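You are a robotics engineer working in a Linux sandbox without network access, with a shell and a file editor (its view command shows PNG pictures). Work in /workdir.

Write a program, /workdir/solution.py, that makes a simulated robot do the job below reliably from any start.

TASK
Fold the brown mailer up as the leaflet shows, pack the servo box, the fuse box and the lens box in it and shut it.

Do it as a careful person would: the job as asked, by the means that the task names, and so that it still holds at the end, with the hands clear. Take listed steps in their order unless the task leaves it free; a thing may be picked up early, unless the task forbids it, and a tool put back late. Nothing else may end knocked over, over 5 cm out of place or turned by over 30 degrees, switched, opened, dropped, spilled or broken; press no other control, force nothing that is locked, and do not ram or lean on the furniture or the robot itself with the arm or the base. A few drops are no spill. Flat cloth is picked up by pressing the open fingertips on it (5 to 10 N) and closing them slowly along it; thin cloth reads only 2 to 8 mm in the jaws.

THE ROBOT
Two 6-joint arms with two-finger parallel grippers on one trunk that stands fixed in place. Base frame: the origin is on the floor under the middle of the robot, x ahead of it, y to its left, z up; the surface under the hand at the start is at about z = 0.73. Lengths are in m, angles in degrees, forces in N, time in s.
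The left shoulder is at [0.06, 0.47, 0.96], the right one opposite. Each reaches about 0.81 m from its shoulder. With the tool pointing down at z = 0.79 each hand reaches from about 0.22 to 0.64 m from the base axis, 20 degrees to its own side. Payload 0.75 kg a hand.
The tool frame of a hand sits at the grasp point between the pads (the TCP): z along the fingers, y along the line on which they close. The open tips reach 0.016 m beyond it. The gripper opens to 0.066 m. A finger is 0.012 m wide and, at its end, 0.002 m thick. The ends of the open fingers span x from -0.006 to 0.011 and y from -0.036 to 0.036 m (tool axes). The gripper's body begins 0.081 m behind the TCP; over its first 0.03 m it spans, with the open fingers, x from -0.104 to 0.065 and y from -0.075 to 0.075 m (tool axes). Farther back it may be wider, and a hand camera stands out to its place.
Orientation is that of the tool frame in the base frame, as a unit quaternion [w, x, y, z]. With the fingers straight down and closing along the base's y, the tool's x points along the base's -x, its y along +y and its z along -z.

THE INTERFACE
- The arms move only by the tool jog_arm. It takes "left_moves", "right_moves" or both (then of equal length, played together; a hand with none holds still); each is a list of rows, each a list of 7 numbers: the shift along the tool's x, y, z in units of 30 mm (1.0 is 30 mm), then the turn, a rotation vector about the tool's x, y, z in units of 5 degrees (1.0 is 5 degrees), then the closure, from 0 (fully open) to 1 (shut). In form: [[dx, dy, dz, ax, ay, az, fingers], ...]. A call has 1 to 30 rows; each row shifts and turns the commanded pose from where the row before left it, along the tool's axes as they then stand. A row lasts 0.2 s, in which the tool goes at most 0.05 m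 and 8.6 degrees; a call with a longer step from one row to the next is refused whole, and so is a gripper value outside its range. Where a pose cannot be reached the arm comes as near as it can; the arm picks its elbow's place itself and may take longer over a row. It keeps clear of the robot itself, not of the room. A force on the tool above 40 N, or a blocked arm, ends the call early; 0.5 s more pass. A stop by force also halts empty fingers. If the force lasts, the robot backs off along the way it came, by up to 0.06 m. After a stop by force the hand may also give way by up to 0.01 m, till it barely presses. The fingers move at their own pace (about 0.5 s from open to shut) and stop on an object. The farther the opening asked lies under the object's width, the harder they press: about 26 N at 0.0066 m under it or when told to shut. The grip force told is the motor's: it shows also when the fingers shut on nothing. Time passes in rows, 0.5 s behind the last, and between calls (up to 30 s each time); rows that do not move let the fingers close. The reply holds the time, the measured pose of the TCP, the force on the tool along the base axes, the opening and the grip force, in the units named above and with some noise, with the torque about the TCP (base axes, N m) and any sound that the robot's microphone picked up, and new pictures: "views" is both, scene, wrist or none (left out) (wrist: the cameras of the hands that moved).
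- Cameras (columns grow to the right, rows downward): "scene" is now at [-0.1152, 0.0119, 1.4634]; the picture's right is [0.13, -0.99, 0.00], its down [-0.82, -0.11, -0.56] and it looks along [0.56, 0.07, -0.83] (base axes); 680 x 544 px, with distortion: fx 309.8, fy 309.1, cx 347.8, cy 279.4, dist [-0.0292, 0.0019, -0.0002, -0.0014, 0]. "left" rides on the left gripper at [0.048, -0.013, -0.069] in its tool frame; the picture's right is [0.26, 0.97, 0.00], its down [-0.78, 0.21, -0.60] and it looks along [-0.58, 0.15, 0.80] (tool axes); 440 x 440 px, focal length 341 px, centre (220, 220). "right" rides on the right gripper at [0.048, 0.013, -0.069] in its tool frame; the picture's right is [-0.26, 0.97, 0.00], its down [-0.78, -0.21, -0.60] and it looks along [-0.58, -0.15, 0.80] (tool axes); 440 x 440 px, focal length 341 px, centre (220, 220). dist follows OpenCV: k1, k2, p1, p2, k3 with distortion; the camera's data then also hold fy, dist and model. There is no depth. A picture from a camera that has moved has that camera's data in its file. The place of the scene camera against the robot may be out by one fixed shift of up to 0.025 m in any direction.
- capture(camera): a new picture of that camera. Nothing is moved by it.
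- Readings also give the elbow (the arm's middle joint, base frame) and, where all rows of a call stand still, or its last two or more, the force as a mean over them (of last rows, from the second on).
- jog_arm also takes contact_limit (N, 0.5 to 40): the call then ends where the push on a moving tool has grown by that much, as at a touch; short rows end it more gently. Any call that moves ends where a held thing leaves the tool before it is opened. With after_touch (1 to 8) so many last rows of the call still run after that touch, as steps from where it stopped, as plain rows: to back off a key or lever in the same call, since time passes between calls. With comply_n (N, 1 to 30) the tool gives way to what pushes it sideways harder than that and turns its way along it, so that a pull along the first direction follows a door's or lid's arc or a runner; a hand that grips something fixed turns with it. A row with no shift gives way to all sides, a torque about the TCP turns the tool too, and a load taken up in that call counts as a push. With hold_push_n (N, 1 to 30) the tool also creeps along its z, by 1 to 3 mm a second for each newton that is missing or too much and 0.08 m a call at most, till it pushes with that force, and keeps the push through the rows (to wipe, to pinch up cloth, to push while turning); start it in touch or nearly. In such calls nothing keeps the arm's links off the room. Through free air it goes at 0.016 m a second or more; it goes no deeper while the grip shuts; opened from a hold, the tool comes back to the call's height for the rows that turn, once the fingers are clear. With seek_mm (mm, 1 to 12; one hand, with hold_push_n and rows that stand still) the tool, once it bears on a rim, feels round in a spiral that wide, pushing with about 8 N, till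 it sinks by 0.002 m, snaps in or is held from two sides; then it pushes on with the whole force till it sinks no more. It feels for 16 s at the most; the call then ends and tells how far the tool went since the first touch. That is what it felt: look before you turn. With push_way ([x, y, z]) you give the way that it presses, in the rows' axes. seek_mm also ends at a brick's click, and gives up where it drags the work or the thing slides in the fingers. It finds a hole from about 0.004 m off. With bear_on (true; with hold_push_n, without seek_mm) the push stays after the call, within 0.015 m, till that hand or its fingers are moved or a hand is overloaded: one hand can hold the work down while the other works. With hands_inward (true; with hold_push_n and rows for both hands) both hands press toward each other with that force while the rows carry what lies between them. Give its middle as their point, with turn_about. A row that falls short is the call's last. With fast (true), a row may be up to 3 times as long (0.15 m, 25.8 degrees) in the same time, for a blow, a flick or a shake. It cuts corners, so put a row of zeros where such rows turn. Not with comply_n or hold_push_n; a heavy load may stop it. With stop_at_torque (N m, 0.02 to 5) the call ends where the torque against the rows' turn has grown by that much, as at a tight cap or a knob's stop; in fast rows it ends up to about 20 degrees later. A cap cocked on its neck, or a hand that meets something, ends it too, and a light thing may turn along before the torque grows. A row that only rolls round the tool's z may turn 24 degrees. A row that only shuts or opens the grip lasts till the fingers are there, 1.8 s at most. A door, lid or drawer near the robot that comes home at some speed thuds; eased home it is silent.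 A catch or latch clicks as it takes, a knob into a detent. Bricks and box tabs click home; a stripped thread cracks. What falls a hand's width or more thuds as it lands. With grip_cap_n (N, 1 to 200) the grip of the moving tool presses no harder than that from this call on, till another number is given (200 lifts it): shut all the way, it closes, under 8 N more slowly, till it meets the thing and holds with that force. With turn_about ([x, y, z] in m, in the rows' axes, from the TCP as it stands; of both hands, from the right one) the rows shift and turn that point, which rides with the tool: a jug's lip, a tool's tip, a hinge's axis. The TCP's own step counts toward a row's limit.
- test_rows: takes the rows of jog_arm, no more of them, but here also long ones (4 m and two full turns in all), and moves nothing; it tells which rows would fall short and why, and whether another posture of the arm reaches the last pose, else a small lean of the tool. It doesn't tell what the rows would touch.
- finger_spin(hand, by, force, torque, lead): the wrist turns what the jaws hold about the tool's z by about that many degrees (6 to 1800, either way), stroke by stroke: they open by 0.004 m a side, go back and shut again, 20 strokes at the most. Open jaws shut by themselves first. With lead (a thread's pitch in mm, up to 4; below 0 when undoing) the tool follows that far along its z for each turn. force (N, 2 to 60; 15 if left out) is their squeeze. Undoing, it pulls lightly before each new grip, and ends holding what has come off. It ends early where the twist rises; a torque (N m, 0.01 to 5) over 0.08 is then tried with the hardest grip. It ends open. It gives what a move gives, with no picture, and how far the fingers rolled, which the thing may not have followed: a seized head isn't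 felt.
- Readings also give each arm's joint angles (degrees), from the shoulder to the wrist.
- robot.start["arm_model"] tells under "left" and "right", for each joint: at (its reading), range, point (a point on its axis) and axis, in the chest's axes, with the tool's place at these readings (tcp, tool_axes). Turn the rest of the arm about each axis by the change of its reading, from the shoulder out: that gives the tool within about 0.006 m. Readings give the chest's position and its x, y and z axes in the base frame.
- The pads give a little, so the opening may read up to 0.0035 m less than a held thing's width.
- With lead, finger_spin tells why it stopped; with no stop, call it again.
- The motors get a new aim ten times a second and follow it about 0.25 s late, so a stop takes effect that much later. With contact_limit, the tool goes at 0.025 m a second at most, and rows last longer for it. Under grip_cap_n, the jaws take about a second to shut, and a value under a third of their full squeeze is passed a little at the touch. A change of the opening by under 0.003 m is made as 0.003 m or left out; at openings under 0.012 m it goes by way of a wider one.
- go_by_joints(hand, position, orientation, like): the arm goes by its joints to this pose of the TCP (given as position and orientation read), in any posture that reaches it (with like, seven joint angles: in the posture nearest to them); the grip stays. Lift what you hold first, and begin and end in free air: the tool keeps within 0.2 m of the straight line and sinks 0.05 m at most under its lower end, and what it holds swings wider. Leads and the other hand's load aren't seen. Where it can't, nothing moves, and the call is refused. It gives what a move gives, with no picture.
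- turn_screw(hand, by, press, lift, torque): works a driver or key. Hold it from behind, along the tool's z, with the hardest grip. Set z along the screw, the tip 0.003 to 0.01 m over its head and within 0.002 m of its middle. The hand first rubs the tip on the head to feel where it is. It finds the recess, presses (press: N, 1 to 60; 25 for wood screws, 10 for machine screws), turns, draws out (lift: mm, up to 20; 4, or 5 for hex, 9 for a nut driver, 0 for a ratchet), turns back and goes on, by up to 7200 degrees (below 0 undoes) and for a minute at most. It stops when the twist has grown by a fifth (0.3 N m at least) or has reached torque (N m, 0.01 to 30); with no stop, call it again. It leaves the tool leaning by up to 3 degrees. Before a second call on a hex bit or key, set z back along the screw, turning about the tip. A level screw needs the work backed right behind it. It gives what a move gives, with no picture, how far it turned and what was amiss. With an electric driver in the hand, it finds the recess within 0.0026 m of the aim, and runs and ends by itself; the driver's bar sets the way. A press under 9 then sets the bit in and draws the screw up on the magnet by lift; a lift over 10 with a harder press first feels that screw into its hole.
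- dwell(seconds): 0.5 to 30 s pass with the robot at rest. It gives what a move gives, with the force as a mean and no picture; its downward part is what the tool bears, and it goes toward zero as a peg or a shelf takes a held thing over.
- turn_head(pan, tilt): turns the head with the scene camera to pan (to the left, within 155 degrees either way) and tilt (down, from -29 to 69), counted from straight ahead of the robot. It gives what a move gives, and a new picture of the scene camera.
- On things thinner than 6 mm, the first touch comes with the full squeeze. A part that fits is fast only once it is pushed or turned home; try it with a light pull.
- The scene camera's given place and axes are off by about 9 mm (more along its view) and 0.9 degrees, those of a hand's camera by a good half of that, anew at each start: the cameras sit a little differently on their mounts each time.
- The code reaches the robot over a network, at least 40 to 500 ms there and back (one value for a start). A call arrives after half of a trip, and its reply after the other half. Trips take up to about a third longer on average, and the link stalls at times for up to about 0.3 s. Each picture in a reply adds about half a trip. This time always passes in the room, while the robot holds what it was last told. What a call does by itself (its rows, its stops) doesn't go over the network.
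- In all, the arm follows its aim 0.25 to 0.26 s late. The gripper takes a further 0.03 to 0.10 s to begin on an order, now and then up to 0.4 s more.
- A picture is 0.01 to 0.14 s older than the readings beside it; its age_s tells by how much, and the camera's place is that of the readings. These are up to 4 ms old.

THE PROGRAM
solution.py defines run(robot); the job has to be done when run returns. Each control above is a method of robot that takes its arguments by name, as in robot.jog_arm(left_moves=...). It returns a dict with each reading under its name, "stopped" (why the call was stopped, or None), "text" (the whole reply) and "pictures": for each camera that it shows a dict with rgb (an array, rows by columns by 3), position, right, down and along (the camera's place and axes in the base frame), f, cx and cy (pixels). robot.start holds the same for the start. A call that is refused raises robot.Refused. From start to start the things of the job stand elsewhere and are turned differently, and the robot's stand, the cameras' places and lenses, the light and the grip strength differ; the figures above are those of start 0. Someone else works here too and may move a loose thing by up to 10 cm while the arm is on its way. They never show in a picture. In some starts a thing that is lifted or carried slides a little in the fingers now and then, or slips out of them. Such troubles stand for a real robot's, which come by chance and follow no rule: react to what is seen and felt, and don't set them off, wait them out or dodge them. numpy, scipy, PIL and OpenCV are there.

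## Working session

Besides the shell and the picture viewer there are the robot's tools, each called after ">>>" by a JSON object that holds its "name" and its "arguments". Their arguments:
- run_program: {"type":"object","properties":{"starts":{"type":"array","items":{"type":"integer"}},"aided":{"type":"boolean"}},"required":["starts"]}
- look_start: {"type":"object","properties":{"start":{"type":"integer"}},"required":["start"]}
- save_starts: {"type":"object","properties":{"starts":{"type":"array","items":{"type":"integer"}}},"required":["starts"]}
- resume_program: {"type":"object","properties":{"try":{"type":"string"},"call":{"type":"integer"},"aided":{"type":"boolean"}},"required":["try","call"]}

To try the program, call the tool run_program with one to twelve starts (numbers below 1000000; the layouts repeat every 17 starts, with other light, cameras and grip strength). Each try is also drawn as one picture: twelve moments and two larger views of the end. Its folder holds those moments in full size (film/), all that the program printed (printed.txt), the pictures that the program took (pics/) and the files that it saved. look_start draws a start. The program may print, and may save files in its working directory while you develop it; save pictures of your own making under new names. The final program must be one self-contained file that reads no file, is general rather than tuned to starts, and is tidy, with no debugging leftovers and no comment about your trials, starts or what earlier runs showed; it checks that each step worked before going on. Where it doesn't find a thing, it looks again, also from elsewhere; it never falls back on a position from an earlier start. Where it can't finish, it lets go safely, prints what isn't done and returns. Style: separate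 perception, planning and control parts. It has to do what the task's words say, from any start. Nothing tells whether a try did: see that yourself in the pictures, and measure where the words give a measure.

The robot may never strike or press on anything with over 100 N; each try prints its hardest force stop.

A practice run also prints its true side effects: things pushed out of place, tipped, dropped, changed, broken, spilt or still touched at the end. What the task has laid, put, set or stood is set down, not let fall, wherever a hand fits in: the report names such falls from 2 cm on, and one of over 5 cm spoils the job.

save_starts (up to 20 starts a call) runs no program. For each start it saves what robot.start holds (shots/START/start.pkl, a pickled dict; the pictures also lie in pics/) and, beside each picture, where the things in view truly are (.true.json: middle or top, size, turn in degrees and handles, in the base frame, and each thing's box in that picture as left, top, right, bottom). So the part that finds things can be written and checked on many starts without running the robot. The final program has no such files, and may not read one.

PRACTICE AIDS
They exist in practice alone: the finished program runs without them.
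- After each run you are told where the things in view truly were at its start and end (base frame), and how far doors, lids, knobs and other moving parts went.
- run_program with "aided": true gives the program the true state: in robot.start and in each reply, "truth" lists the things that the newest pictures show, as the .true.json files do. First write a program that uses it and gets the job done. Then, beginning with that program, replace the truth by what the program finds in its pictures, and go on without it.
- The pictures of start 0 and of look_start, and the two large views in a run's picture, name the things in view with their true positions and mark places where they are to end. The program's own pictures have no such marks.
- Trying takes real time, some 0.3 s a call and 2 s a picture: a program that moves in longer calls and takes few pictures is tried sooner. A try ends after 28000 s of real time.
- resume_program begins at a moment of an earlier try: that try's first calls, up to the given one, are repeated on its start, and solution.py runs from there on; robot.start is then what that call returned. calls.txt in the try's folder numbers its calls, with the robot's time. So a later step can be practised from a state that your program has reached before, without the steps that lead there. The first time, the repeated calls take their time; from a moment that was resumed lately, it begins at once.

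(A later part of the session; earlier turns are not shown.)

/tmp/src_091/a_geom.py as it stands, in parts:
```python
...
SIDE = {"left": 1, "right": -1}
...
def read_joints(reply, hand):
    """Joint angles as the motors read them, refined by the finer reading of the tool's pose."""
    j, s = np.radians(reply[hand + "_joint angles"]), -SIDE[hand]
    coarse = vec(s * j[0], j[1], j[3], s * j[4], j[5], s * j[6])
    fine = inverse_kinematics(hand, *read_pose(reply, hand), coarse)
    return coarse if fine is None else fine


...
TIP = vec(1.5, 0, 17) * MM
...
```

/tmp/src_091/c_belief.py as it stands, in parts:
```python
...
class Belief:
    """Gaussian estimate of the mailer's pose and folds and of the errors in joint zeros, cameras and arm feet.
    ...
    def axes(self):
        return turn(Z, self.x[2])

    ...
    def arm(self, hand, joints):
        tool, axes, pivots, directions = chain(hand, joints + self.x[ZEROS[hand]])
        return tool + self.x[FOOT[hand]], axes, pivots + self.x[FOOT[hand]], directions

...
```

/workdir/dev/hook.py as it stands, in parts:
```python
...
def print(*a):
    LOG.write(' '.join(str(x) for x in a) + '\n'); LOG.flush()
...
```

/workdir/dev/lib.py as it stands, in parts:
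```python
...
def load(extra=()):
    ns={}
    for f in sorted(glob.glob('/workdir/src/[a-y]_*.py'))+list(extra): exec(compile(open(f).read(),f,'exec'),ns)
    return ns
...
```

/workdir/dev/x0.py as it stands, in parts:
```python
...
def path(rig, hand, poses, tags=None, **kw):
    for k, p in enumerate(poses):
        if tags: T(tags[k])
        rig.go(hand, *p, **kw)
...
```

```bash
cd /workdir; for r in 2 3; do echo "--- $r"; n=$(grep -m1 -E '^== .*lock the' runs/091_start$r/log.txt | awk '{print $2}'); dev/L 091_start$r $((n+24)) $((n+82)) 190 | grep -vE 'travel|visit|near' | sed -E 's/(fold_first_side|lock_side|lift|fold_wall)\///g; s/ M[0-9]+,/ M/' | head -48; done
```

```text
--- 2
#540 lift_wall/push_wall r:-22,-139,75 e-1,2,4 F-1,-2,-5 w40.0/0 | M-19,0 f=68 b=63 lfe=96 lbe=88 rfe=93 rbe=87 ro=46 rt=7 ri=43
#541 lift_wall/push_wall r:-22,-111,88 e-2,1,4 F-2,-4,-4 w40.0/0 | M-19,0 f=68 b=63 lfe=96 lbe=88 rfe=93 rbe=87 ro=64 rt=7 ri=43
#542 lift_wall/push_wall r:-22,-81,87 e-2,1,2 F-5,-5,1 w40.0/0 | M-19,0 f=68 b=63 lfe=96 lbe=88 rfe=93 rbe=87 ro=83 rt=7 ri=44
#543 lift_wall/push_wall r:-21,-101,92 e-1,3,5 F5,4,-3 w40.0/0 | M-19,0 f=68 b=63 lfe=96 lbe=88 rfe=93 rbe=87 ro=74 rt=4 ri=36
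#544 lift_wall/push_wall r:-20,-125,88 e-0,3,6 F5,3,-3 w40.0/0 | M-19,0 f=68 b=63 lfe=96 lbe=88 rfe=93 rbe=87 ro=60 rt=4 ri=34
#545 lift_wall/push_wall r:-20,-144,78 e-0,2,5 F2,0,3 w40.0/0 | M-19,0 f=68 b=63 lfe=96 lbe=88 rfe=93 rbe=87 ro=49 rt=2 ri=31
#546 lift_wall/push_wall r:-20,-162,62 e0,1,3 F0,1,2 w40.0/0 | M-19,0 f=68 b=63 lfe=96 lbe=88 rfe=93 rbe=87 ro=40 ri=29
#547 lift_wall/retire r:-19,-190,110 e1,0,3 F5,2,-4 w40.0/0 | M-19,0 f=68 b=63 lfe=96 lbe=88 rfe=93 rbe=87 ro=40 ri=29
#550 LOOK lift_wall/measure right 4.1s dP7.7,1.2,0.2 
#555 LOOK stand_walls/approach left 1.3s dP7.0,1.2,0.1 
#556 stand_walls/approach l:1,75,72 e-2,-1,-2 F-4,4,4 w63.6/0 | M-18,0 f=68 b=63 lfe=96 lbe=88 li=26 ri=29
#557 stand_walls l:2,75,65 e-2,-1,-1 F-5,2,4 w63.6/0 | M-18,0 f=68 b=63 lfe=96 lbe=88 li=26 ri=29
#558 stand_walls/press l:4,77,62 e-0,1,-3 F-0,-1,11 w63.3/0 | M-18,0 f=70 b=63 lfe=94 lbe=87 li=26 ri=29
#559 stand_walls/press l:7,78,62 e2,2,-3 F-1,1,21 w62.9/0 | M-18,0 f=72 b=61 lfe=92 lbe=85 li=26 ri=29
#560 stand_walls l:3,74,50 e-1,-2,-3 F0,-1,18 w17.8/0 | M-18,-1 f=83 b=90 lfe=97 lbe=91 li=26 ri=29
#563 LOOK stand_walls/measure right 1.6s dP6.2,2.1,0.3 lbe=86~1(91)! 
#564 stand_walls l:5,74,49 e-0,-1,-3 F3,-4,12 w18.5/0 | M-18,-1 f=86 b=86 lfe=96 lbe=89 li=26
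#567 LOOK stand_walls/measure right 1.1s dP5.9,2.3,0.4 lfe=100~1(96)! lbe=91~2(88)! 
#572 LOOK approach right 1.0s dP6.4,2.5,0.5 lfe=100~1(95)! FALSE lbe=91~2(86)! FALSE 
#573 approach r:-4,-186,34 e1,-1,3 F-3,-2,3 w34.0/0 | M-18,-1 f=86 b=86 lfe=94 lbe=85 li=26 rfe=93 ro=39 ri=29
#574 land r:-4,-179,36 e1,-2,2 F-3,-3,-1 w34.0/0 | M-18,-1 f=86 b=87 lfe=94 lbe=85 li=26 rfe=93 rbe=87 ro=40 ri=29
#575 push_wall r:-3,-157,57 e-2,5,6 F-0,-2,-4 w34.0/0 | M-18,-1 f=86 b=87 lfe=94 lbe=85 rfe=93 rbe=87 ro=55 rt=2 ri=31
#576 push_wall r:2,-136,67 e-1,5,5 F-2,-5,2 w34.0/0 | M-18,-1 f=86 b=87 lfe=94 lbe=85 rfe=93 rbe=87 ro=68 rt=3 ri=33
#577 push_wall r:4,-121,72 e-2,4,4 F-4,-6,2 w34.0/0 | M-18,-1 f=86 b=87 lfe=94 lbe=85 rfe=93 rbe=88 ro=80 rt=3 ri=33
#578 push_wall r:7,-107,73 e-2,1,2 F-4,-7,2 w33.7/0 | M-18,-1 f=86 b=87 lfe=94 lbe=85 rfe=93 rbe=90 ro=90 rt=3 ri=33
#579 push_wall r:7,-103,71 e-2,0,1 F-3,-8,4 w33.7/0 | M-18,-1 f=85 b=87 lfe=94 lbe=85 rfe=93 rbe=90 ro=90 rt=10 ri=45
#580 push_wall r:7,-101,69 e-2,-2,1 F-4,-6,8 w34.0/0 | M-18,-1 f=85 b=87 lfe=94 lbe=84 rfe=93 rbe=90 ro=90 rt=14 ri=59
#581 push_wall r:7,-100,67 e-2,-4,1 F-4,-4,8 w34.0/1 | M-18,-1 f=85 b=87 lfe=94 lbe=84 rfe=93 rbe=90 ro=90 rt=14 ri=74
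#582 push_wall r:7,-101,65 e-2,-6,1 F-5,-4,9 w34.0/0 | M-18,-1 f=85 b=87 lfe=94 lbe=84 rfe=93 rbe=90 ro=90 rt=14 ri=95
#583 push_wall r:8,-100,63 e-0,-6,2 F-7,-5,8 w34.0/0 | M-18,-1 f=85 b=87 lfe=94 lbe=84 rfe=93 rbe=90 ro=90 rt=14 ri=105
#584 push_wall r:9,-100,61 e1,-6,4 F-4,-5,8 w34.0/0 | M-18,-1 f=85 b=87 lfe=94 lbe=84 rfe=93 rbe=90 ro=90 rt=12 ri=112
#585 push_wall r:11,-96,52 e3,-7,3 F-3,-6,5 w37.0/0 | M-18,-1 f=85 b=87 lfe=94 lbe=84 rfe=90 rbe=89 ro=86 rt=9 ri=125
#586 push_wall r:11,-90,46 e3,-4,5 F-3,-5,5 w37.4/0 | M-18,-1 f=85 b=87 lfe=94 lbe=84 rfe=89 rbe=89 ro=86 rt=8 ri=126
#587 push_wall r:13,-85,33 e4,-2,5 F-1,-1,4 w37.0/0 | M-18,-1 f=85 b=87 lfe=94 lbe=84 rfe=89 rbe=89 ro=89 rt=8 ri=135
#588 push_wall r:11,-83,19 e3,-1,5 F-2,-4,4 w37.4/0 | M-18,-1 f=85 b=87 lfe=94 lbe=84 rfe=90 rbe=90 ro=90 rt=10 ri=140
#589 pinch_wall r:12,-82,19 e4,-1,7 F2,2,1 w28.1/1 | M-17,-1 f=85 b=86 lfe=95 lbe=85 rfe=90 rbe=90 ro=90 rt=19 ri=136 !! stopped in row 1 (right hand): the held thing
#590 pinch_wall/take_up_again l:5,77,49 e-0,2,-3 F-0,-0,13 w18.5/0 r:13,-80,17 e5,0,5 F-4,-7,4 w28.9/2 | M-16,-1 f=85 b=87 lfe=96 lbe=86 rfe=90 rbe=90 ro=90 rt=20 ri=135
#591 pinch_wall r:13,-87,17 e5,-2,4 F1,1,-0 w9.6/20 | M-14,0 f=86 b=87 lfe=98 lbe=89 rfe=90 rbe=90 ro=90 rt=52 ri=125
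#592 pinch_wall r:12,-87,16 e4,2,4 F5,9,0 w8.1/29 | M-14,-1 f=86 b=87 lfe=99 lbe=89 rfe=90 rbe=90 ro=90 rt=58 ri=121
#593 pinch_wall/press r:12,-88,16 e4,2,4 F2,3,9 w8.1/29 | M-14,-1 f=86 b=87 lfe=99 lbe=89 rfe=90 rbe=90 ro=90 rt=58 ri=121
#594 pinch_wall/press r:12,-88,17 e4,2,4 F5,4,12 w8.1/30 | M-14,-1 f=86 b=87 lfe=98 lbe=89 rfe=90 rbe=90 ro=90 rt=59 ri=121
#595 lock_wall r:12,-88,17 e4,1,5 F4,5,21 w8.1/29 | M-14,-1 f=86 b=87 lfe=98 lbe=89 rfe=90 rbe=90 ro=90 rt=60 ri=120
#596 lock_wall r:12,-88,17 e4,1,5 F5,3,30 w8.1/29 | M-14,-1 f=86 b=87 lfe=98 lbe=88 rfe=90 rbe=90 ro=90 rt=60 ri=119
#597 lock_wall r:12,-88,16 e4,2,4 F3,4,2 w8.1/29 | M-14,-1 f=86 b=87 lfe=98 lbe=89 rfe=90 rbe=90 ro=90 rt=60 ri=119
#598 lock_wall/grip r:12,-87,16 e3,2,4 F2,4,-3 w30.3/0 | M-14,-1 f=86 b=87 lfe=98 lbe=89 rfe=90 rbe=90 ro=90 rt=49 ri=117
--- 3
#408 lift_wall/push_wall l:-24,138,69 e-4,-3,-2 F-0,3,-4 w39.8/0 | M18,-1 f=69 b=66 lfe=98 lbe=87 lo=50 lt=7 li=30 rfe=98 rbe=88
#409 lift_wall/push_wall l:-25,110,83 e-5,-4,-1 F1,2,-4 w39.8/0 | M18,-1 f=69 b=66 lfe=98 lbe=87 lo=71 lt=7 li=29 rfe=98 rbe=88
#410 lift_wall/push_wall l:-24,80,82 e-4,-2,-4 F-5,5,2 w39.8/0 | M18,-1 f=69 b=66 lfe=98 lbe=93 lo=91 lt=6 li=27 rfe=98 rbe=88
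#411 lift_wall/push_wall l:-23,100,86 e-3,-5,-2 F5,-4,-4 w39.8/0 | M18,-1 f=69 b=66 lfe=98 lbe=87 lo=79 lt=4 li=24 rfe=98 rbe=88
#412 lift_wall/push_wall l:-22,123,82 e-2,-4,-0 F4,-3,-2 w39.8/0 | M18,-1 f=69 b=66 lfe=98 lbe=87 lo=65 lt=3 li=22 rfe=98 rbe=88
#413 lift_wall/push_wall l:-20,142,73 e-0,-3,-0 F1,-1,3 w39.8/0 | M18,-1 f=69 b=66 lfe=98 lbe=87 lo=52 lt=2 li=21 rfe=98 rbe=88
#414 lift_wall/push_wall l:-20,160,57 e-0,-2,-1 F2,-1,2 w39.8/0 | M18,-1 f=69 b=66 lfe=98 lbe=87 lo=43 li=20 rfe=98 rbe=88
#415 lift_wall/retire l:-18,187,105 e2,-3,-2 F6,-2,-4 w39.8/0 | M18,-1 f=69 b=66 lfe=98 lbe=87 lo=43 li=20 rfe=98 rbe=88
#418 LOOK lift_wall/measure left 4.1s dP1.3,-0.4,-0.2 
#423 LOOK stand_walls/approach right 1.5s dP2.8,-1.2,-0.3 
#424 stand_walls/approach r:-2,-73,73 e-3,2,-0 F-4,-4,4 w62.7/0 | M17,-1 f=69 b=66 li=20 rfe=98 rbe=87 ri=19
#425 stand_walls r:4,-75,64 e-1,1,-1 F-4,-2,4 w62.7/0 | M17,-1 f=69 b=66 li=20 rfe=98 rbe=87 ri=19
#426 stand_walls/press r:6,-77,63 e1,0,-2 F0,2,10 w62.2/0 | M17,-1 f=72 b=65 li=20 rfe=97 rbe=87 ri=19
#427 stand_walls/press r:8,-77,62 e3,-1,-2 F0,2,20 w61.8/0 | M17,-1 f=74 b=64 li=20 rfe=96 rbe=85 ri=19
#428 stand_walls r:3,-76,52 e-1,1,-2 F-2,0,21 w20.0/0 | M17,-1 f=85 b=90 li=20 rfe=96 rbe=87 ri=19
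#431 LOOK stand_walls/measure left 1.8s dP1.9,-2.3,-0.3 
#432 stand_walls r:6,-75,51 e-2,1,-2 F3,3,12 w20.8/0 | M17,-1 f=88 b=88 lfe=98 li=20 rfe=97 rbe=88 ri=19
#435 LOOK stand_walls/measure left 2.7s dP1.4,-2.7,-0.4 rfe=100~1(96)! rbe=91~1(87)! missed ['ri']
#438 LOOK approach left 3.4s dP1.3,-2.3,-0.2 rfe=100~2(96)! rbe=91~2(86)! FALSE missed ['f', 'ri']
#439 approach l:-8,179,30 e-2,-2,-1 F-5,3,3 w33.9/0 | M17,-1 f=88 b=88 lfe=98 lbe=87 lo=43 li=20 rfe=95 rbe=85
#440 land l:-7,174,31 e-3,-2,-4 F-0,1,-3 w33.9/0 | M17,-1 f=88 b=88 lfe=98 lbe=87 lo=44 li=20 rfe=95 rbe=85
#441 push_wall l:-8,152,51 e-6,-9,0 F-0,2,-4 w33.9/0 | M17,-1 f=88 b=88 lfe=98 lbe=87 lo=61 lt=2 li=21 rfe=95 rbe=85
#442 push_wall l:-2,133,63 e-5,-9,-0 F-3,4,0 w33.9/0 | M17,-1 f=88 b=88 lfe=98 lbe=88 lo=73 lt=3 li=23 rfe=95 rbe=85
#443 push_wall l:2,117,66 e-4,-6,-2 F-4,6,2 w33.8/0 | M17,0 f=88 b=88 lfe=98 lbe=89 lo=86 lt=3 li=22 rfe=95 rbe=85
#444 push_wall l:6,107,67 e-3,-1,-4 F-6,12,5 w33.3/0 | M17,-1 f=88 b=88 lfe=98 lbe=96 lo=91 lt=15 li=31 rfe=95 rbe=85
#445 push_wall l:7,103,66 e-2,0,-4 F-5,11,8 w33.3/0 | M17,-1 f=88 b=88 lfe=98 lbe=96 lo=91 lt=35 li=32 rfe=95 rbe=85
#446 push_wall l:6,101,63 e-2,2,-5 F-2,7,10 w33.8/0 | M17,-1 f=88 b=88 lfe=98 lbe=96 lo=91 lt=59 li=30 rfe=95 rbe=85
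#447 push_wall l:6,100,60 e-2,3,-6 F-4,6,9 w33.9/0 | M17,-1 f=88 b=88 lfe=98 lbe=93 lo=90 lt=81 li=29 rfe=95 rbe=85
#448 push_wall l:7,101,59 e-1,5,-5 F-5,6,8 w33.9/0 | M17,-1 f=88 b=88 lfe=97 lbe=89 lo=89 lt=90 li=29 rfe=95 rbe=85
#449 push_wall l:9,99,58 e1,5,-3 F-4,6,7 w33.9/0 | M17,-1 f=88 b=88 lfe=94 lbe=89 lo=87 lt=92 li=29 rfe=95 rbe=85
#450 push_wall l:10,98,57 e2,4,-1 F-4,4,8 w33.9/0 | M17,-1 f=88 b=88 lfe=94 lbe=89 lo=87 lt=92 li=31 rfe=95 rbe=85
#451 push_wall l:11,92,49 e3,3,-1 F-2,3,5 w37.0/0 | M17,-1 f=88 b=88 lfe=89 lbe=89 lo=88 lt=96 li=37 rfe=95 rbe=85
#452 push_wall l:9,86,39 e1,-0,-1 F-4,3,5 w37.1/0 | M17,-1 f=88 b=88 lfe=89 lbe=89 lo=88 lt=98 li=40 rfe=95 rbe=85
#453 push_wall l:9,82,28 e1,-1,1 F-2,4,5 w37.1/1 | M17,-1 f=88 b=88 lfe=89 lbe=89 lo=89 lt=98 li=46 rfe=95 rbe=84
#454 push_wall l:9,80,14 e1,-2,0 F-2,4,4 w37.1/0 | M17,-1 f=88 b=88 lfe=89 lbe=89 lo=89 lt=98 li=54 rfe=95 rbe=84
#455 pinch_wall l:9,81,12 e1,0,-0 F-2,2,1 w26.9/2 | M16,-1 f=88 b=87 lfe=89 lbe=89 lo=89 lt=98 li=62 rfe=96 rbe=86 !! stopped in row 1 (left hand): the held thing lef
#456 pinch_wall/take_up_again l:11,81,12 e3,-0,-0 F1,-1,2 w26.9/3 r:7,-78,51 e-1,-2,-2 F-0,1,11 w21.0/0 | M15,-1 f=88 b=88 lfe=89 lbe=89 lo=89 lt=98 li=62 rfe=95 rbe=85
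#457 pinch_wall l:11,82,14 e3,-2,2 F6,-10,-7 w8.2/33 | M8,-1 f=89 b=89 lfe=90 lbe=90 lo=90 lt=69 li=111 rfe=102 rbe=94
#458 pinch_wall l:9,83,15 e1,-6,3 F6,-12,-7 w8.3/33 | M10,0,t1 f=89 b=89 lfe=90 lbe=90 lo=90 lt=69 li=111 rfe=102 rbe=93
#459 pinch_wall/press l:7,85,12 e-1,-5,0 F2,-4,4 w8.2/33 | M10,0 f=89 b=89 lfe=90 lbe=90 lo=90 lt=69 li=111 rfe=100 rbe=91
#460 pinch_wall/press l:7,85,12 e-1,-5,0 F5,-8,10 w8.2/33 | M10,0 f=89 b=89 lfe=90 lbe=90 lo=90 lt=69 li=111 rfe=100 rbe=91
#461 lock_wall l:7,85,12 e-1,-5,0 F4,-7,17 w8.2/33 | M10,0 f=89 b=89 lfe=90 lbe=90 lo=90 lt=69 li=111 rfe=100 rbe=90
#462 lock_wall l:7,85,12 e-1,-5,0 F5,-8,24 w8.2/33 | M10,0 f=89 b=89 lfe=90 lbe=90 lo=90 lt=70 li=110 rfe=100 rbe=90
#463 lock_wall l:7,85,12 e-1,-5,0 F1,-5,-3 w8.2/33 | M10,0 f=89 b=89 lfe=90 lbe=90 lo=90 lt=71 li=109 rfe=100 rbe=90
#464 lock_wall/grip l:11,88,14 e3,-2,2 F2,-4,-4 w30.2/0 | M10,0 f=89 b=89 lfe=90 lbe=90 lo=90 lt=70 li=109 rfe=100 rbe=90
#465 lock_wall/back_out l:-23,88,77 e-2,-2,1 F4,-6,-4 w30.2/0 | M10,0 f=89 b=89 lfe=90 lbe=90 lo=90 lt=70 li=109 rfe=100 rbe=90
#466 lock_wall l:-1,90,76 e-1,1,-0 F-4,7,2 w4.5/0 | M10,0 f=89 b=89 lfe=90 lbe=90 lo=90 lt=70 li=109 rfe=100 rbe=90
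```

```bash
cd /workdir; cat > dev/walls.py <<'X'
"""One line for each attempt at rolling a wall."""
import sys; sys.path.insert(0,'/workdir/dev')
from lib import *
def ang(e,h): return '/'.join(f"{e['truth'][h+n]['now']:.0f}" if h+n in e['seen'] else '-' for n in (' outer wall',' wall top',' inner wall'))
for r in sys.argv[1:]:
  for d in sorted(glob.glob('/workdir/runs/'+r+'*')):
    L=[e for e in pickle.load(open(d+'/log.pkl','rb')) if e['name']!='capture']; b=Belief()
    for i,e in enumerate(L):
        if 'pinch_wall' in e['tag'] and 'pinch_wall' not in L[i-1]['tag']:
            h=next(iter(e['arms'])); P=[]
            k=i-1
            while 'push_wall' in L[k]['tag']: P.insert(0,L[k]); k-=1
            if len(P)<14: continue
            def tip(e):
                b.x=e['x']; p,a=b.arm(h,read_joints(e['reply'],h))[:2]; return b.axes.T@(p+a@TIP-b.origin)*1000
            k=i
            while k<len(L) and ('pinch_wall' in L[k]['tag'] or 'lock_wall' in L[k]['tag']): k+=1
            Q=L[i:k]; clicks=[q['tag'].split('/',1)[-1][-15:]+str(j) for j,q in enumerate(Q) if 'click' in str(q['reply'].get('heard'))]
            pin=[q for q in Q if 'pinch_wall' in q['tag']][-1]; g=[q for q in Q if q['tag'].endswith('lock_wall/grip')]
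            t=tip(P[-11]); 
            print(d[-7:],e['n'],h[0],f'z{t[2]:.0f}',ang(P[-11],h),'>',ang(P[-7],h),'>',ang(P[-1],h),'pin',ang(pin,h),f"v{abs(tip(pin)[1]):.0f} w{1000*pin['reply'][h+'_gripper_width']:.1f}",'open',ang(g[0],h) if g else '','end',ang(Q[-1],h),clicks)
X
python3 dev/walls.py 090 091 | cut -c1-170; dev/L 091_start3 466 474 170 | sed -E 's/(fold_first_side|lock_side|lift|fold_wall)\///g; s/ M[0-9]+,/ M/'
```

```text
_start0 472 l z70 90/8/26 > 86/82/34 > 89/98/52 pin 90/72/108 v87 w8.7 open 90/79/100 end 90/85/94 ['lock_wall/press13']
_start0 545 r z70 90/9/26 > 87/83/32 > 89/98/53 pin 89/98/61 v83 w26.3 open  end 89/98/61 []
_start1 478 l z71 90/9/33 > 88/71/42 > 89/98/52 pin 90/70/110 v84 w8.3 open 90/76/103 end 90/89/91 ['lock_wall/press14']
_start1 550 r z70 90/6/34 > 88/74/48 > 89/98/56 pin 90/70/110 v90 w8.3 open 90/75/104 end 90/84/96 ['lock_wall/press12']
start11 493 l z70 90/5/23 > 89/84/28 > 89/98/57 pin 90/71/109 v89 w8.3 open 90/77/102 end 90/81/98 ['lock_wall/press12']
start11 563 r z69 91/12/40 > 90/76/44 > 89/98/52 pin 90/70/110 v90 w8.3 open 90/79/100 end 90/85/94 ['lock_wall/press12']
start12 496 l z70 90/6/26 > 86/84/36 > 89/98/56 pin 90/70/110 v87 w8.3 open 90/78/101 end 90/81/98 ['lock_wall/press12']
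start12 566 r z70 90/8/36 > 84/74/46 > 89/98/53 pin 90/71/110 v92 w8.3 open 90/76/104 end 90/83/96 ['lock_wall/press12']
start13 439 l z71 90/5/24 > 88/78/32 > 89/98/58 pin 90/71/109 v87 w8.6 open 90/81/98 end 90/86/93 ['_wall/lock_wall5']
start13 511 r z70 90/7/27 > 84/82/37 > 89/98/56 pin 90/70/110 v89 w8.4 open 90/79/100 end 90/86/93 ['lock_wall/press12']
start15 443 l z74 90/4/27 > 89/63/37 > 89/98/55 pin 90/80/100 v89 w8.9 open 90/81/98 end 90/89/91 ['inch_wall/press4']
start15 513 r z73 90/4/26 > 80/75/42 > 89/98/56 pin 90/80/100 v92 w8.5 open 90/81/98 end 90/90/90 ['inch_wall/press4']
_start4 449 l z70 90/7/26 > 87/82/34 > 89/98/56 pin 90/73/107 v86 w8.4 open 90/81/99 end 90/86/94 ['_wall/lock_wall6']
_start4 521 r z71 90/7/33 > 85/79/45 > 89/98/56 pin 90/70/110 v89 w8.2 open 90/76/104 end 90/80/99 ['lock_wall/press13']
_start6 465 l z70 90/9/30 > 86/87/35 > 89/98/56 pin 90/72/108 v90 w8.5 open 90/82/97 end 90/86/94 ['_wall/lock_wall6']
_start6 535 r z70 91/12/29 > 89/91/31 > 89/98/53 pin 90/71/109 v91 w8.5 open 90/81/98 end 90/89/90 ['_wall/lock_wall6']
_start9 537 l z69 90/5/27 > 85/83/36 > 89/98/58 pin 90/70/110 v88 w8.3 open 90/78/101 end 90/80/99 ['lock_wall/press12']
_start9 608 r z71 90/8/26 > 85/86/33 > 89/98/53 pin 90/71/109 v89 w8.3 open 90/77/102 end 90/81/99 ['lock_wall/press12']
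_start0 528 l z72 90/6/34 > 88/47/61 > 88/91/60 pin 90/72/108 v88 w8.5 open 90/80/99 end 90/83/96 ['_wall/lock_wall6']
_start0 626 r z69 90/10/26 > 88/87/31 > 89/98/53 pin 90/73/108 v90 w8.6 open 90/81/98 end 90/86/94 ['_wall/lock_wall5']
_start1 492 r z71 90/7/28 > 85/83/37 > 89/98/50 pin 90/72/108 v87 w8.3 open 90/78/102 end 90/81/98 ['lock_wall/press12']
_start1 573 l z70 90/9/27 > 86/83/32 > 89/98/54 pin 90/70/110 v89 w8.3 open 90/76/103 end 90/85/94 ['lock_wall/press12']
start10 471 r z71 90/7/36 > 85/78/48 > 89/98/58 pin 90/70/110 v87 w8.4 open 90/75/104 end 90/86/94 ['lock_wall/press13']
start10 554 l z70 90/9/29 > 87/86/34 > 89/98/54 pin 90/70/110 v89 w8.4 open 90/76/103 end 90/88/91 ['lock_wall/press12']
start12 468 r z71 90/9/28 > 84/80/34 > 89/98/53 pin 90/70/110 v88 w8.5 open 90/80/99 end 90/85/94 ['_wall/lock_wall6']
start12 550 l z71 90/9/28 > 84/82/34 > 89/98/55 pin 90/71/109 v88 w8.3 open 90/76/103 end 90/85/94 ['lock_wall/press12']
start13 440 r z71 90/6/27 > 84/78/38 > 89/98/56 pin 90/72/108 v86 w8.4 open 90/76/103 end 90/90/89 ['lock_wall/press12']
start13 522 l z71 90/8/28 > 86/84/36 > 89/98/53 pin 90/71/109 v91 w8.4 open 90/79/100 end 90/84/96 ['lock_wall/press12']
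start14 469 l z68 91/10/25 > 90/89/28 > 89/98/58 pin 90/70/110 v86 w8.5 open 90/80/99 end 90/80/99 ['_wall/lock_wall6']
start14 551 r z71 90/9/26 > 86/85/31 > 89/98/53 pin 90/70/110 v89 w8.5 open 90/82/98 end 90/85/94 ['_wall/lock_wall6']
start16 458 r z71 90/6/23 > 86/82/31 > 89/98/56 pin 90/70/110 v87 w8.3 open 90/76/103 end 90/81/98 ['lock_wall/press12']
start16 560 l z70 90/9/30 > 87/82/36 > 89/98/52 pin 90/70/110 v92 w8.3 open 90/76/103 end 90/88/91 ['lock_wall/press13']
_start2 589 r z73 90/3/33 > 90/14/95 > 90/10/140 pin 90/59/121 v88 w8.1 open 90/49/117 end 50/34/81 []
_start2 657 r z59 74/42/77 > 74/43/77 > 90/54/122 pin 90/58/121 v88 w8.1 open 90/49/118 end 51/34/81 []
_start2 725 r z59 74/43/76 > 74/43/77 > 90/53/123 pin 90/58/121 v88 w8.1 open 90/50/118 end 52/34/81 []
_start2 793 r z59 73/43/77 > 73/43/77 > 90/55/122 pin 90/58/121 v89 w8.1 open 90/50/116 end 51/34/81 []
_start2 860 r z59 77/45/77 > 78/44/79 > 90/53/123 pin 90/58/121 v88 w8.1 open 90/51/117 end 52/34/81 []
_start3 455 l z67 91/15/31 > 89/90/29 > 89/98/54 pin 90/69/111 v85 w8.2 open 90/70/109 end 90/70/109 []
_start3 526 l z53 90/70/107 > 90/70/107 > 90/70/106 pin 90/68/112 v83 w8.2 open 89/70/100 end 50/56/65 []
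_start5 472 l z70 90/6/33 > 88/74/47 > 89/98/56 pin 90/71/109 v90 w8.5 open 90/80/99 end 90/86/93 ['_wall/lock_wall5']
_start5 555 r z69 90/10/37 > 89/81/42 > 89/98/55 pin 90/72/108 v92 w8.5 open 90/79/101 end 90/87/93 ['lock_wall/press12']
_start7 521 r z70 90/6/33 > 83/73/50 > 89/98/59 pin 90/70/110 v87 w8.4 open 90/77/102 end 90/86/94 ['lock_wall/press13']
_start7 604 l z70 90/7/28 > 87/83/36 > 89/98/53 pin 90/72/108 v90 w8.4 open 90/77/102 end 90/81/98 ['lock_wall/press12']
_start8 488 l z70 90/6/26 > 88/84/33 > 89/98/57 pin 90/78/102 v88 w8.5 open 90/81/98 end 90/81/98 ['_wall/lock_wall5']
_start8 569 r z70 90/6/35 > 90/72/46 > 89/98/57 pin 90/78/103 v89 w8.7 open 90/81/98 end 90/89/91 ['_wall/lock_wall5']
#466 lock_wall l:-1,90,76 e-1,1,-0 F-4,7,2 w4.5/0 | M10,0 f=89 b=89 lfe=90 lbe=90 lo=90 lt=70 li=109 rfe=100 rbe=90
#467 lock_wall/land l:1,87,65 e0,-0,1 F-4,6,2 w4.5/0 | M10,0 f=89 b=89 lfe=90 lbe=90 lo=90 lt=70 li=109 rfe=100 rbe=90
#468 lock_wall/press l:0,89,63 e-0,2,-1 F-0,1,9 w4.6/1 | M10,0 f=89 b=89 lfe=90 lbe=90 lo=90 lt=70 li=109 rfe=100 rbe=90
#469 lock_wall/press l:0,89,63 e-0,2,-1 F3,-4,22 w4.6/1 | M10,0 f=89 b=89 lfe=90 lbe=90 lo=90 lt=70 li=108 rfe=100 rbe=90
#470 lock_wall/wait | M10,0 f=89 b=89 lfe=90 lbe=90 lo=90 lt=70 li=108 rfe=100 rbe=90
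#471 lock_wall/press l:2,89,64 e1,1,0 F-0,-0,-4 w4.5/0 | M10,0 f=89 b=89 lfe=90 lbe=90 lo=90 lt=70 li=109 rfe=100 rbe=90
#472 lock_wall l:2,88,80 e1,1,1 F-0,-2,-4 w4.5/0 | M10,0 f=89 b=89 lfe=90 lbe=90 lo=90 lt=70 li=109 rfe=100 rbe=90
While trying to lock the left wall: the wall's tabs have not caught.
#473 recover/let_go/grip l:2,90,80 e1,2,1 F-0,0,-6 w14.4/0 | M10,0 f=89 b=89 lfe=90 lbe=90 lo=90 lt=70 li=108 rfe=100 rbe=90
#474 recover/let_go l:2,90,90 e1,3,-1 F-0,0,-5 w14.4/0 | M10,1 f=89 b=89 lfe=90 lbe=90 lo=90 lt=70 li=108 rfe=100 rbe=90
```

```bash
cd /workdir; cat > /tmp/w2.py <<'X'
import sys; sys.path.insert(0,'/workdir/dev')
from lib import *
for r in sys.argv[1:]:
  for d in sorted(glob.glob('/workdir/runs/'+r+'*')):
    L=[e for e in pickle.load(open(d+'/log.pkl','rb')) if e['name']!='capture']; b=Belief(); n=0
    for i,e in enumerate(L):
        if 'pinch_wall' in e['tag'] and 'pinch_wall' not in L[i-1]['tag']:
            h=next(iter(e['arms'])); k=i; n+=1
            if n>2: break
            while k<len(L) and ('pinch_wall' in L[k]['tag'] or 'lock_wall' in L[k]['tag']): k+=1
            Q=[q for q in L[i:k] if 'take_up' not in q['tag']]
            def tip(e):
                b.x=e['x']; p,a=b.arm(h,read_joints(e['reply'],h))[:2]; return b.axes.T@(p+a@TIP-b.origin)*1000
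            if len(Q)<12: continue
            my=[1000*q['truth']['brown mailer']['centre'][1]*SIDE[h] for q in Q]
            print(d[-7:],h[0],' '.join((f"{q['truth'][h+' wall top']['now']:.0f}" if h+' wall top' in q['seen'] else '-')+'*'*('click' in str(q['reply'].get('heard'))) for q in Q[1:-2]),'| z',' '.join(f'{tip(q)[2]:.0f}' for q in Q[2:9:2]),'Fy',' '.join(f"{SIDE[h]*q['reply'][h+'_contact_force'][1]:.0f}" for q in Q[1:8:2]),f'dM {my[1]-my[0]:.0f} {my[2]-my[0]:.0f}', 'top v,z', f"{abs(tip(Q[-4])[1]):.1f} {tip(Q[-4])[2]:.1f}")
X
python3 /tmp/w2.py 091 090_start1 | cut -c1-150; grep -n "slot\|tab" src/b_model.py | head
```

```text
_start0 l 72 72 72 72 74 80* 80 80 80 80 80 80 80 83 | z 20 20 19 19 Fy 0 -1 -2 0 dM -2 -3 top v,z 88.8 61.6
_start0 r 74 70 70 73 80* 81 81 81 81 81 81 81 83 85 | z 17 16 12 12 Fy -0 -3 -1 -2 dM -2 -2 top v,z 88.4 61.7
_start1 r 79 72 72 72 73 75 76 78 78 78 78 81* 81 81 | z 19 19 19 17 Fy -3 -3 -4 -3 dM 0 -2 top v,z 87.0 62.0
_start1 l 70 70 70 70 70 72 72 76 77 77 77 81* 83 85 | z 17 17 16 17 Fy -0 -2 -2 2 dM -2 -2 top v,z 86.8 62.1
start10 r 70 70 70 70 71 73 74 75 75 75 76 77 85* 86 | z 17 16 15 16 Fy -3 -4 -5 -3 dM -2 -2 top v,z 87.0 60.8
start10 l 69 69 70 70 71 74 75 76 77 77 77 81* 85 88 | z 17 17 16 17 Fy 0 1 -4 1 dM -1 -1 top v,z 86.6 62.4
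start12 r 70 70 70 70 78 80* 80 80 80 80 80 80 84 85 | z 19 19 14 15 Fy -3 -1 -4 -6 dM -5 -5 top v,z 88.0 60.1
start12 l 71 70 70 71 72 74 75 76 77 77 77 81* 81 85 | z 15 15 15 15 Fy -6 0 -4 -5 dM -3 -3 top v,z 86.3 62.4
start13 r 69 72 72 72 72 74 75 76 77 77 77 81* 88 90 | z 18 18 17 17 Fy 1 -4 -5 -4 dM -4 -4 top v,z 87.3 61.1
start13 l 69 71 71 71 72 78 79 79 79 79 79 81* 82 83 | z 19 19 18 18 Fy 1 -1 -1 2 dM -1 -1 top v,z 88.6 62.5
start14 l 70 70 70 70 77 80* 80 80 80 80 80 80 80 80 | z 15 14 11 12 Fy -3 -3 -6 -3 dM -3 -3 top v,z 86.0 61.7
start14 r 69 69 69 70 74 81* 82 82 82 82 82 82 82 85 | z 18 18 16 16 Fy -4 -2 2 -3 dM -1 -1 top v,z 87.8 63.0
start16 r 70 70 70 70 72 74 75 76 77 77 77 81* 81 81 | z 18 18 18 17 Fy -4 -3 -6 -3 dM -4 -4 top v,z 87.2 62.0
start16 l 70 70 70 70 70 73 73 76 77 77 77 81* 85 88 | z 16 16 16 16 Fy 2 -2 -2 -1 dM -2 -2 top v,z 88.5 61.1
_start2 r 52 58 58 59 60 60 60 49 34 34 34 34 34 34 | z 16 17 17 16 Fy -1 -3 -5 -4 dM -3 -3 top v,z 89.1 62.1
_start2 r 55 58 58 58 59 60 60 49 34 34 34 35 35 35 | z 14 14 14 14 Fy -2 -6 -5 1 dM -5 -5 top v,z 88.9 61.5
_start3 l 69 69 69 69 69 70 71 70 70 70 70 70 70 70 | z 15 12 12 14 Fy -10 -4 -7 -5 dM -8 -6 top v,z 89.2 62.5
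_start3 l 68 68 68 68 68 69 69 70 54 54 54 56 56 56 | z 14 12 12 13 Fy -8 -5 -4 -2 dM -9 -9 top v,z 86.8 60.6
_start5 l 70 70 71 71 80* 80 80 80 80 80 80 80 85 86 | z 17 17 13 14 Fy -1 -6 -3 -2 dM -2 -2 top v,z 90.5 60.3
_start5 r 72 72 72 72 74 77 78 79 79 79 79 81* 86 86 | z 15 16 15 16 Fy 0 -5 -4 -1 dM -2 -2 top v,z 88.9 62.4
_start7 r 70 70 70 70 72 75 76 77 77 77 77 78 85* 86 | z 16 16 15 16 Fy -5 -2 -3 -3 dM -3 -3 top v,z 87.8 61.0
_start7 l 72 72 72 72 73 75 76 77 77 78 78 81* 81 81 | z 17 17 17 18 Fy -5 -3 -7 -4 dM -1 -1 top v,z 89.1 61.3
_start8 l 86 75 76 78 81* 81 81 81 81 81 81 81 81 81 | z 18 18 12 14 Fy -6 4 -3 -6 dM 0 0 top v,z 87.6 62.4
_start8 r 85 70 71 78 81* 81 81 81 81 81 81 81 86 88 | z 17 16 8 13 Fy -5 -1 -4 1 dM -1 -1 top v,z 87.2 62.7
_start1 l 70 70 70 70 70 74 75 76 77 77 78 81* 86 88 | z 20 20 19 17 Fy -5 -6 -6 -11 dM -7 -7 top v,z 86.4 62.1
_start1 r 70 70 70 70 70 72 73 75 76 76 76 81* 82 83 | z 16 17 16 16 Fy 0 -3 -5 -0 dM -2 -2 top v,z 87.6 62.5
start11 l 71 71 71 71 72 74 75 77 77 77 78 81* 81 81 | z 16 16 16 14 Fy -2 1 -1 -4 dM -2 -2 top v,z 88.9 61.4
start11 r 70 70 70 70 72 77 79 79 79 79 79 81* 82 85 | z 17 17 16 16 Fy -1 3 -3 0 dM -2 -2 top v,z 87.8 62.7
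start12 l 70 70 70 70 72 77 78 78 78 78 78 81* 81 81 | z 18 19 18 16 Fy -4 -2 -5 -6 dM -3 -3 top v,z 86.8 62.1
start12 r 70 70 70 71 71 73 75 76 76 76 76 81* 82 83 | z 17 17 17 17 Fy 2 2 -3 0 dM -2 -2 top v,z 89.0 61.9
start13 l 70 70 71 71 80* 80 81 81 81 81 81 81 86 86 | z 19 19 16 16 Fy -1 -7 -3 -3 dM -3 -3 top v,z 88.1 60.8
start13 r 70 70 70 70 72 78 79 79 79 79 79 80* 86 86 | z 16 15 15 15 Fy -2 -1 -2 -3 dM -1 -1 top v,z 86.8 61.2
start15 l 83 71 72 80* 80 81 81 81 81 81 81 81 87 88 | z 21 19 16 17 Fy -5 -0 -3 0 dM -2 -2 top v,z 88.7 62.6
start15 r 88 70 74 80* 80 81 81 81 81 81 81 81 87 89 | z 19 17 15 15 Fy -6 4 1 -3 dM 0 0 top v,z 89.3 62.4
3:# The mailer: a tree of rigid panels. Its frame stands on the table under the
11:    """One panel as it lies in the flat blank; a positive fold lifts it off the table."""
```

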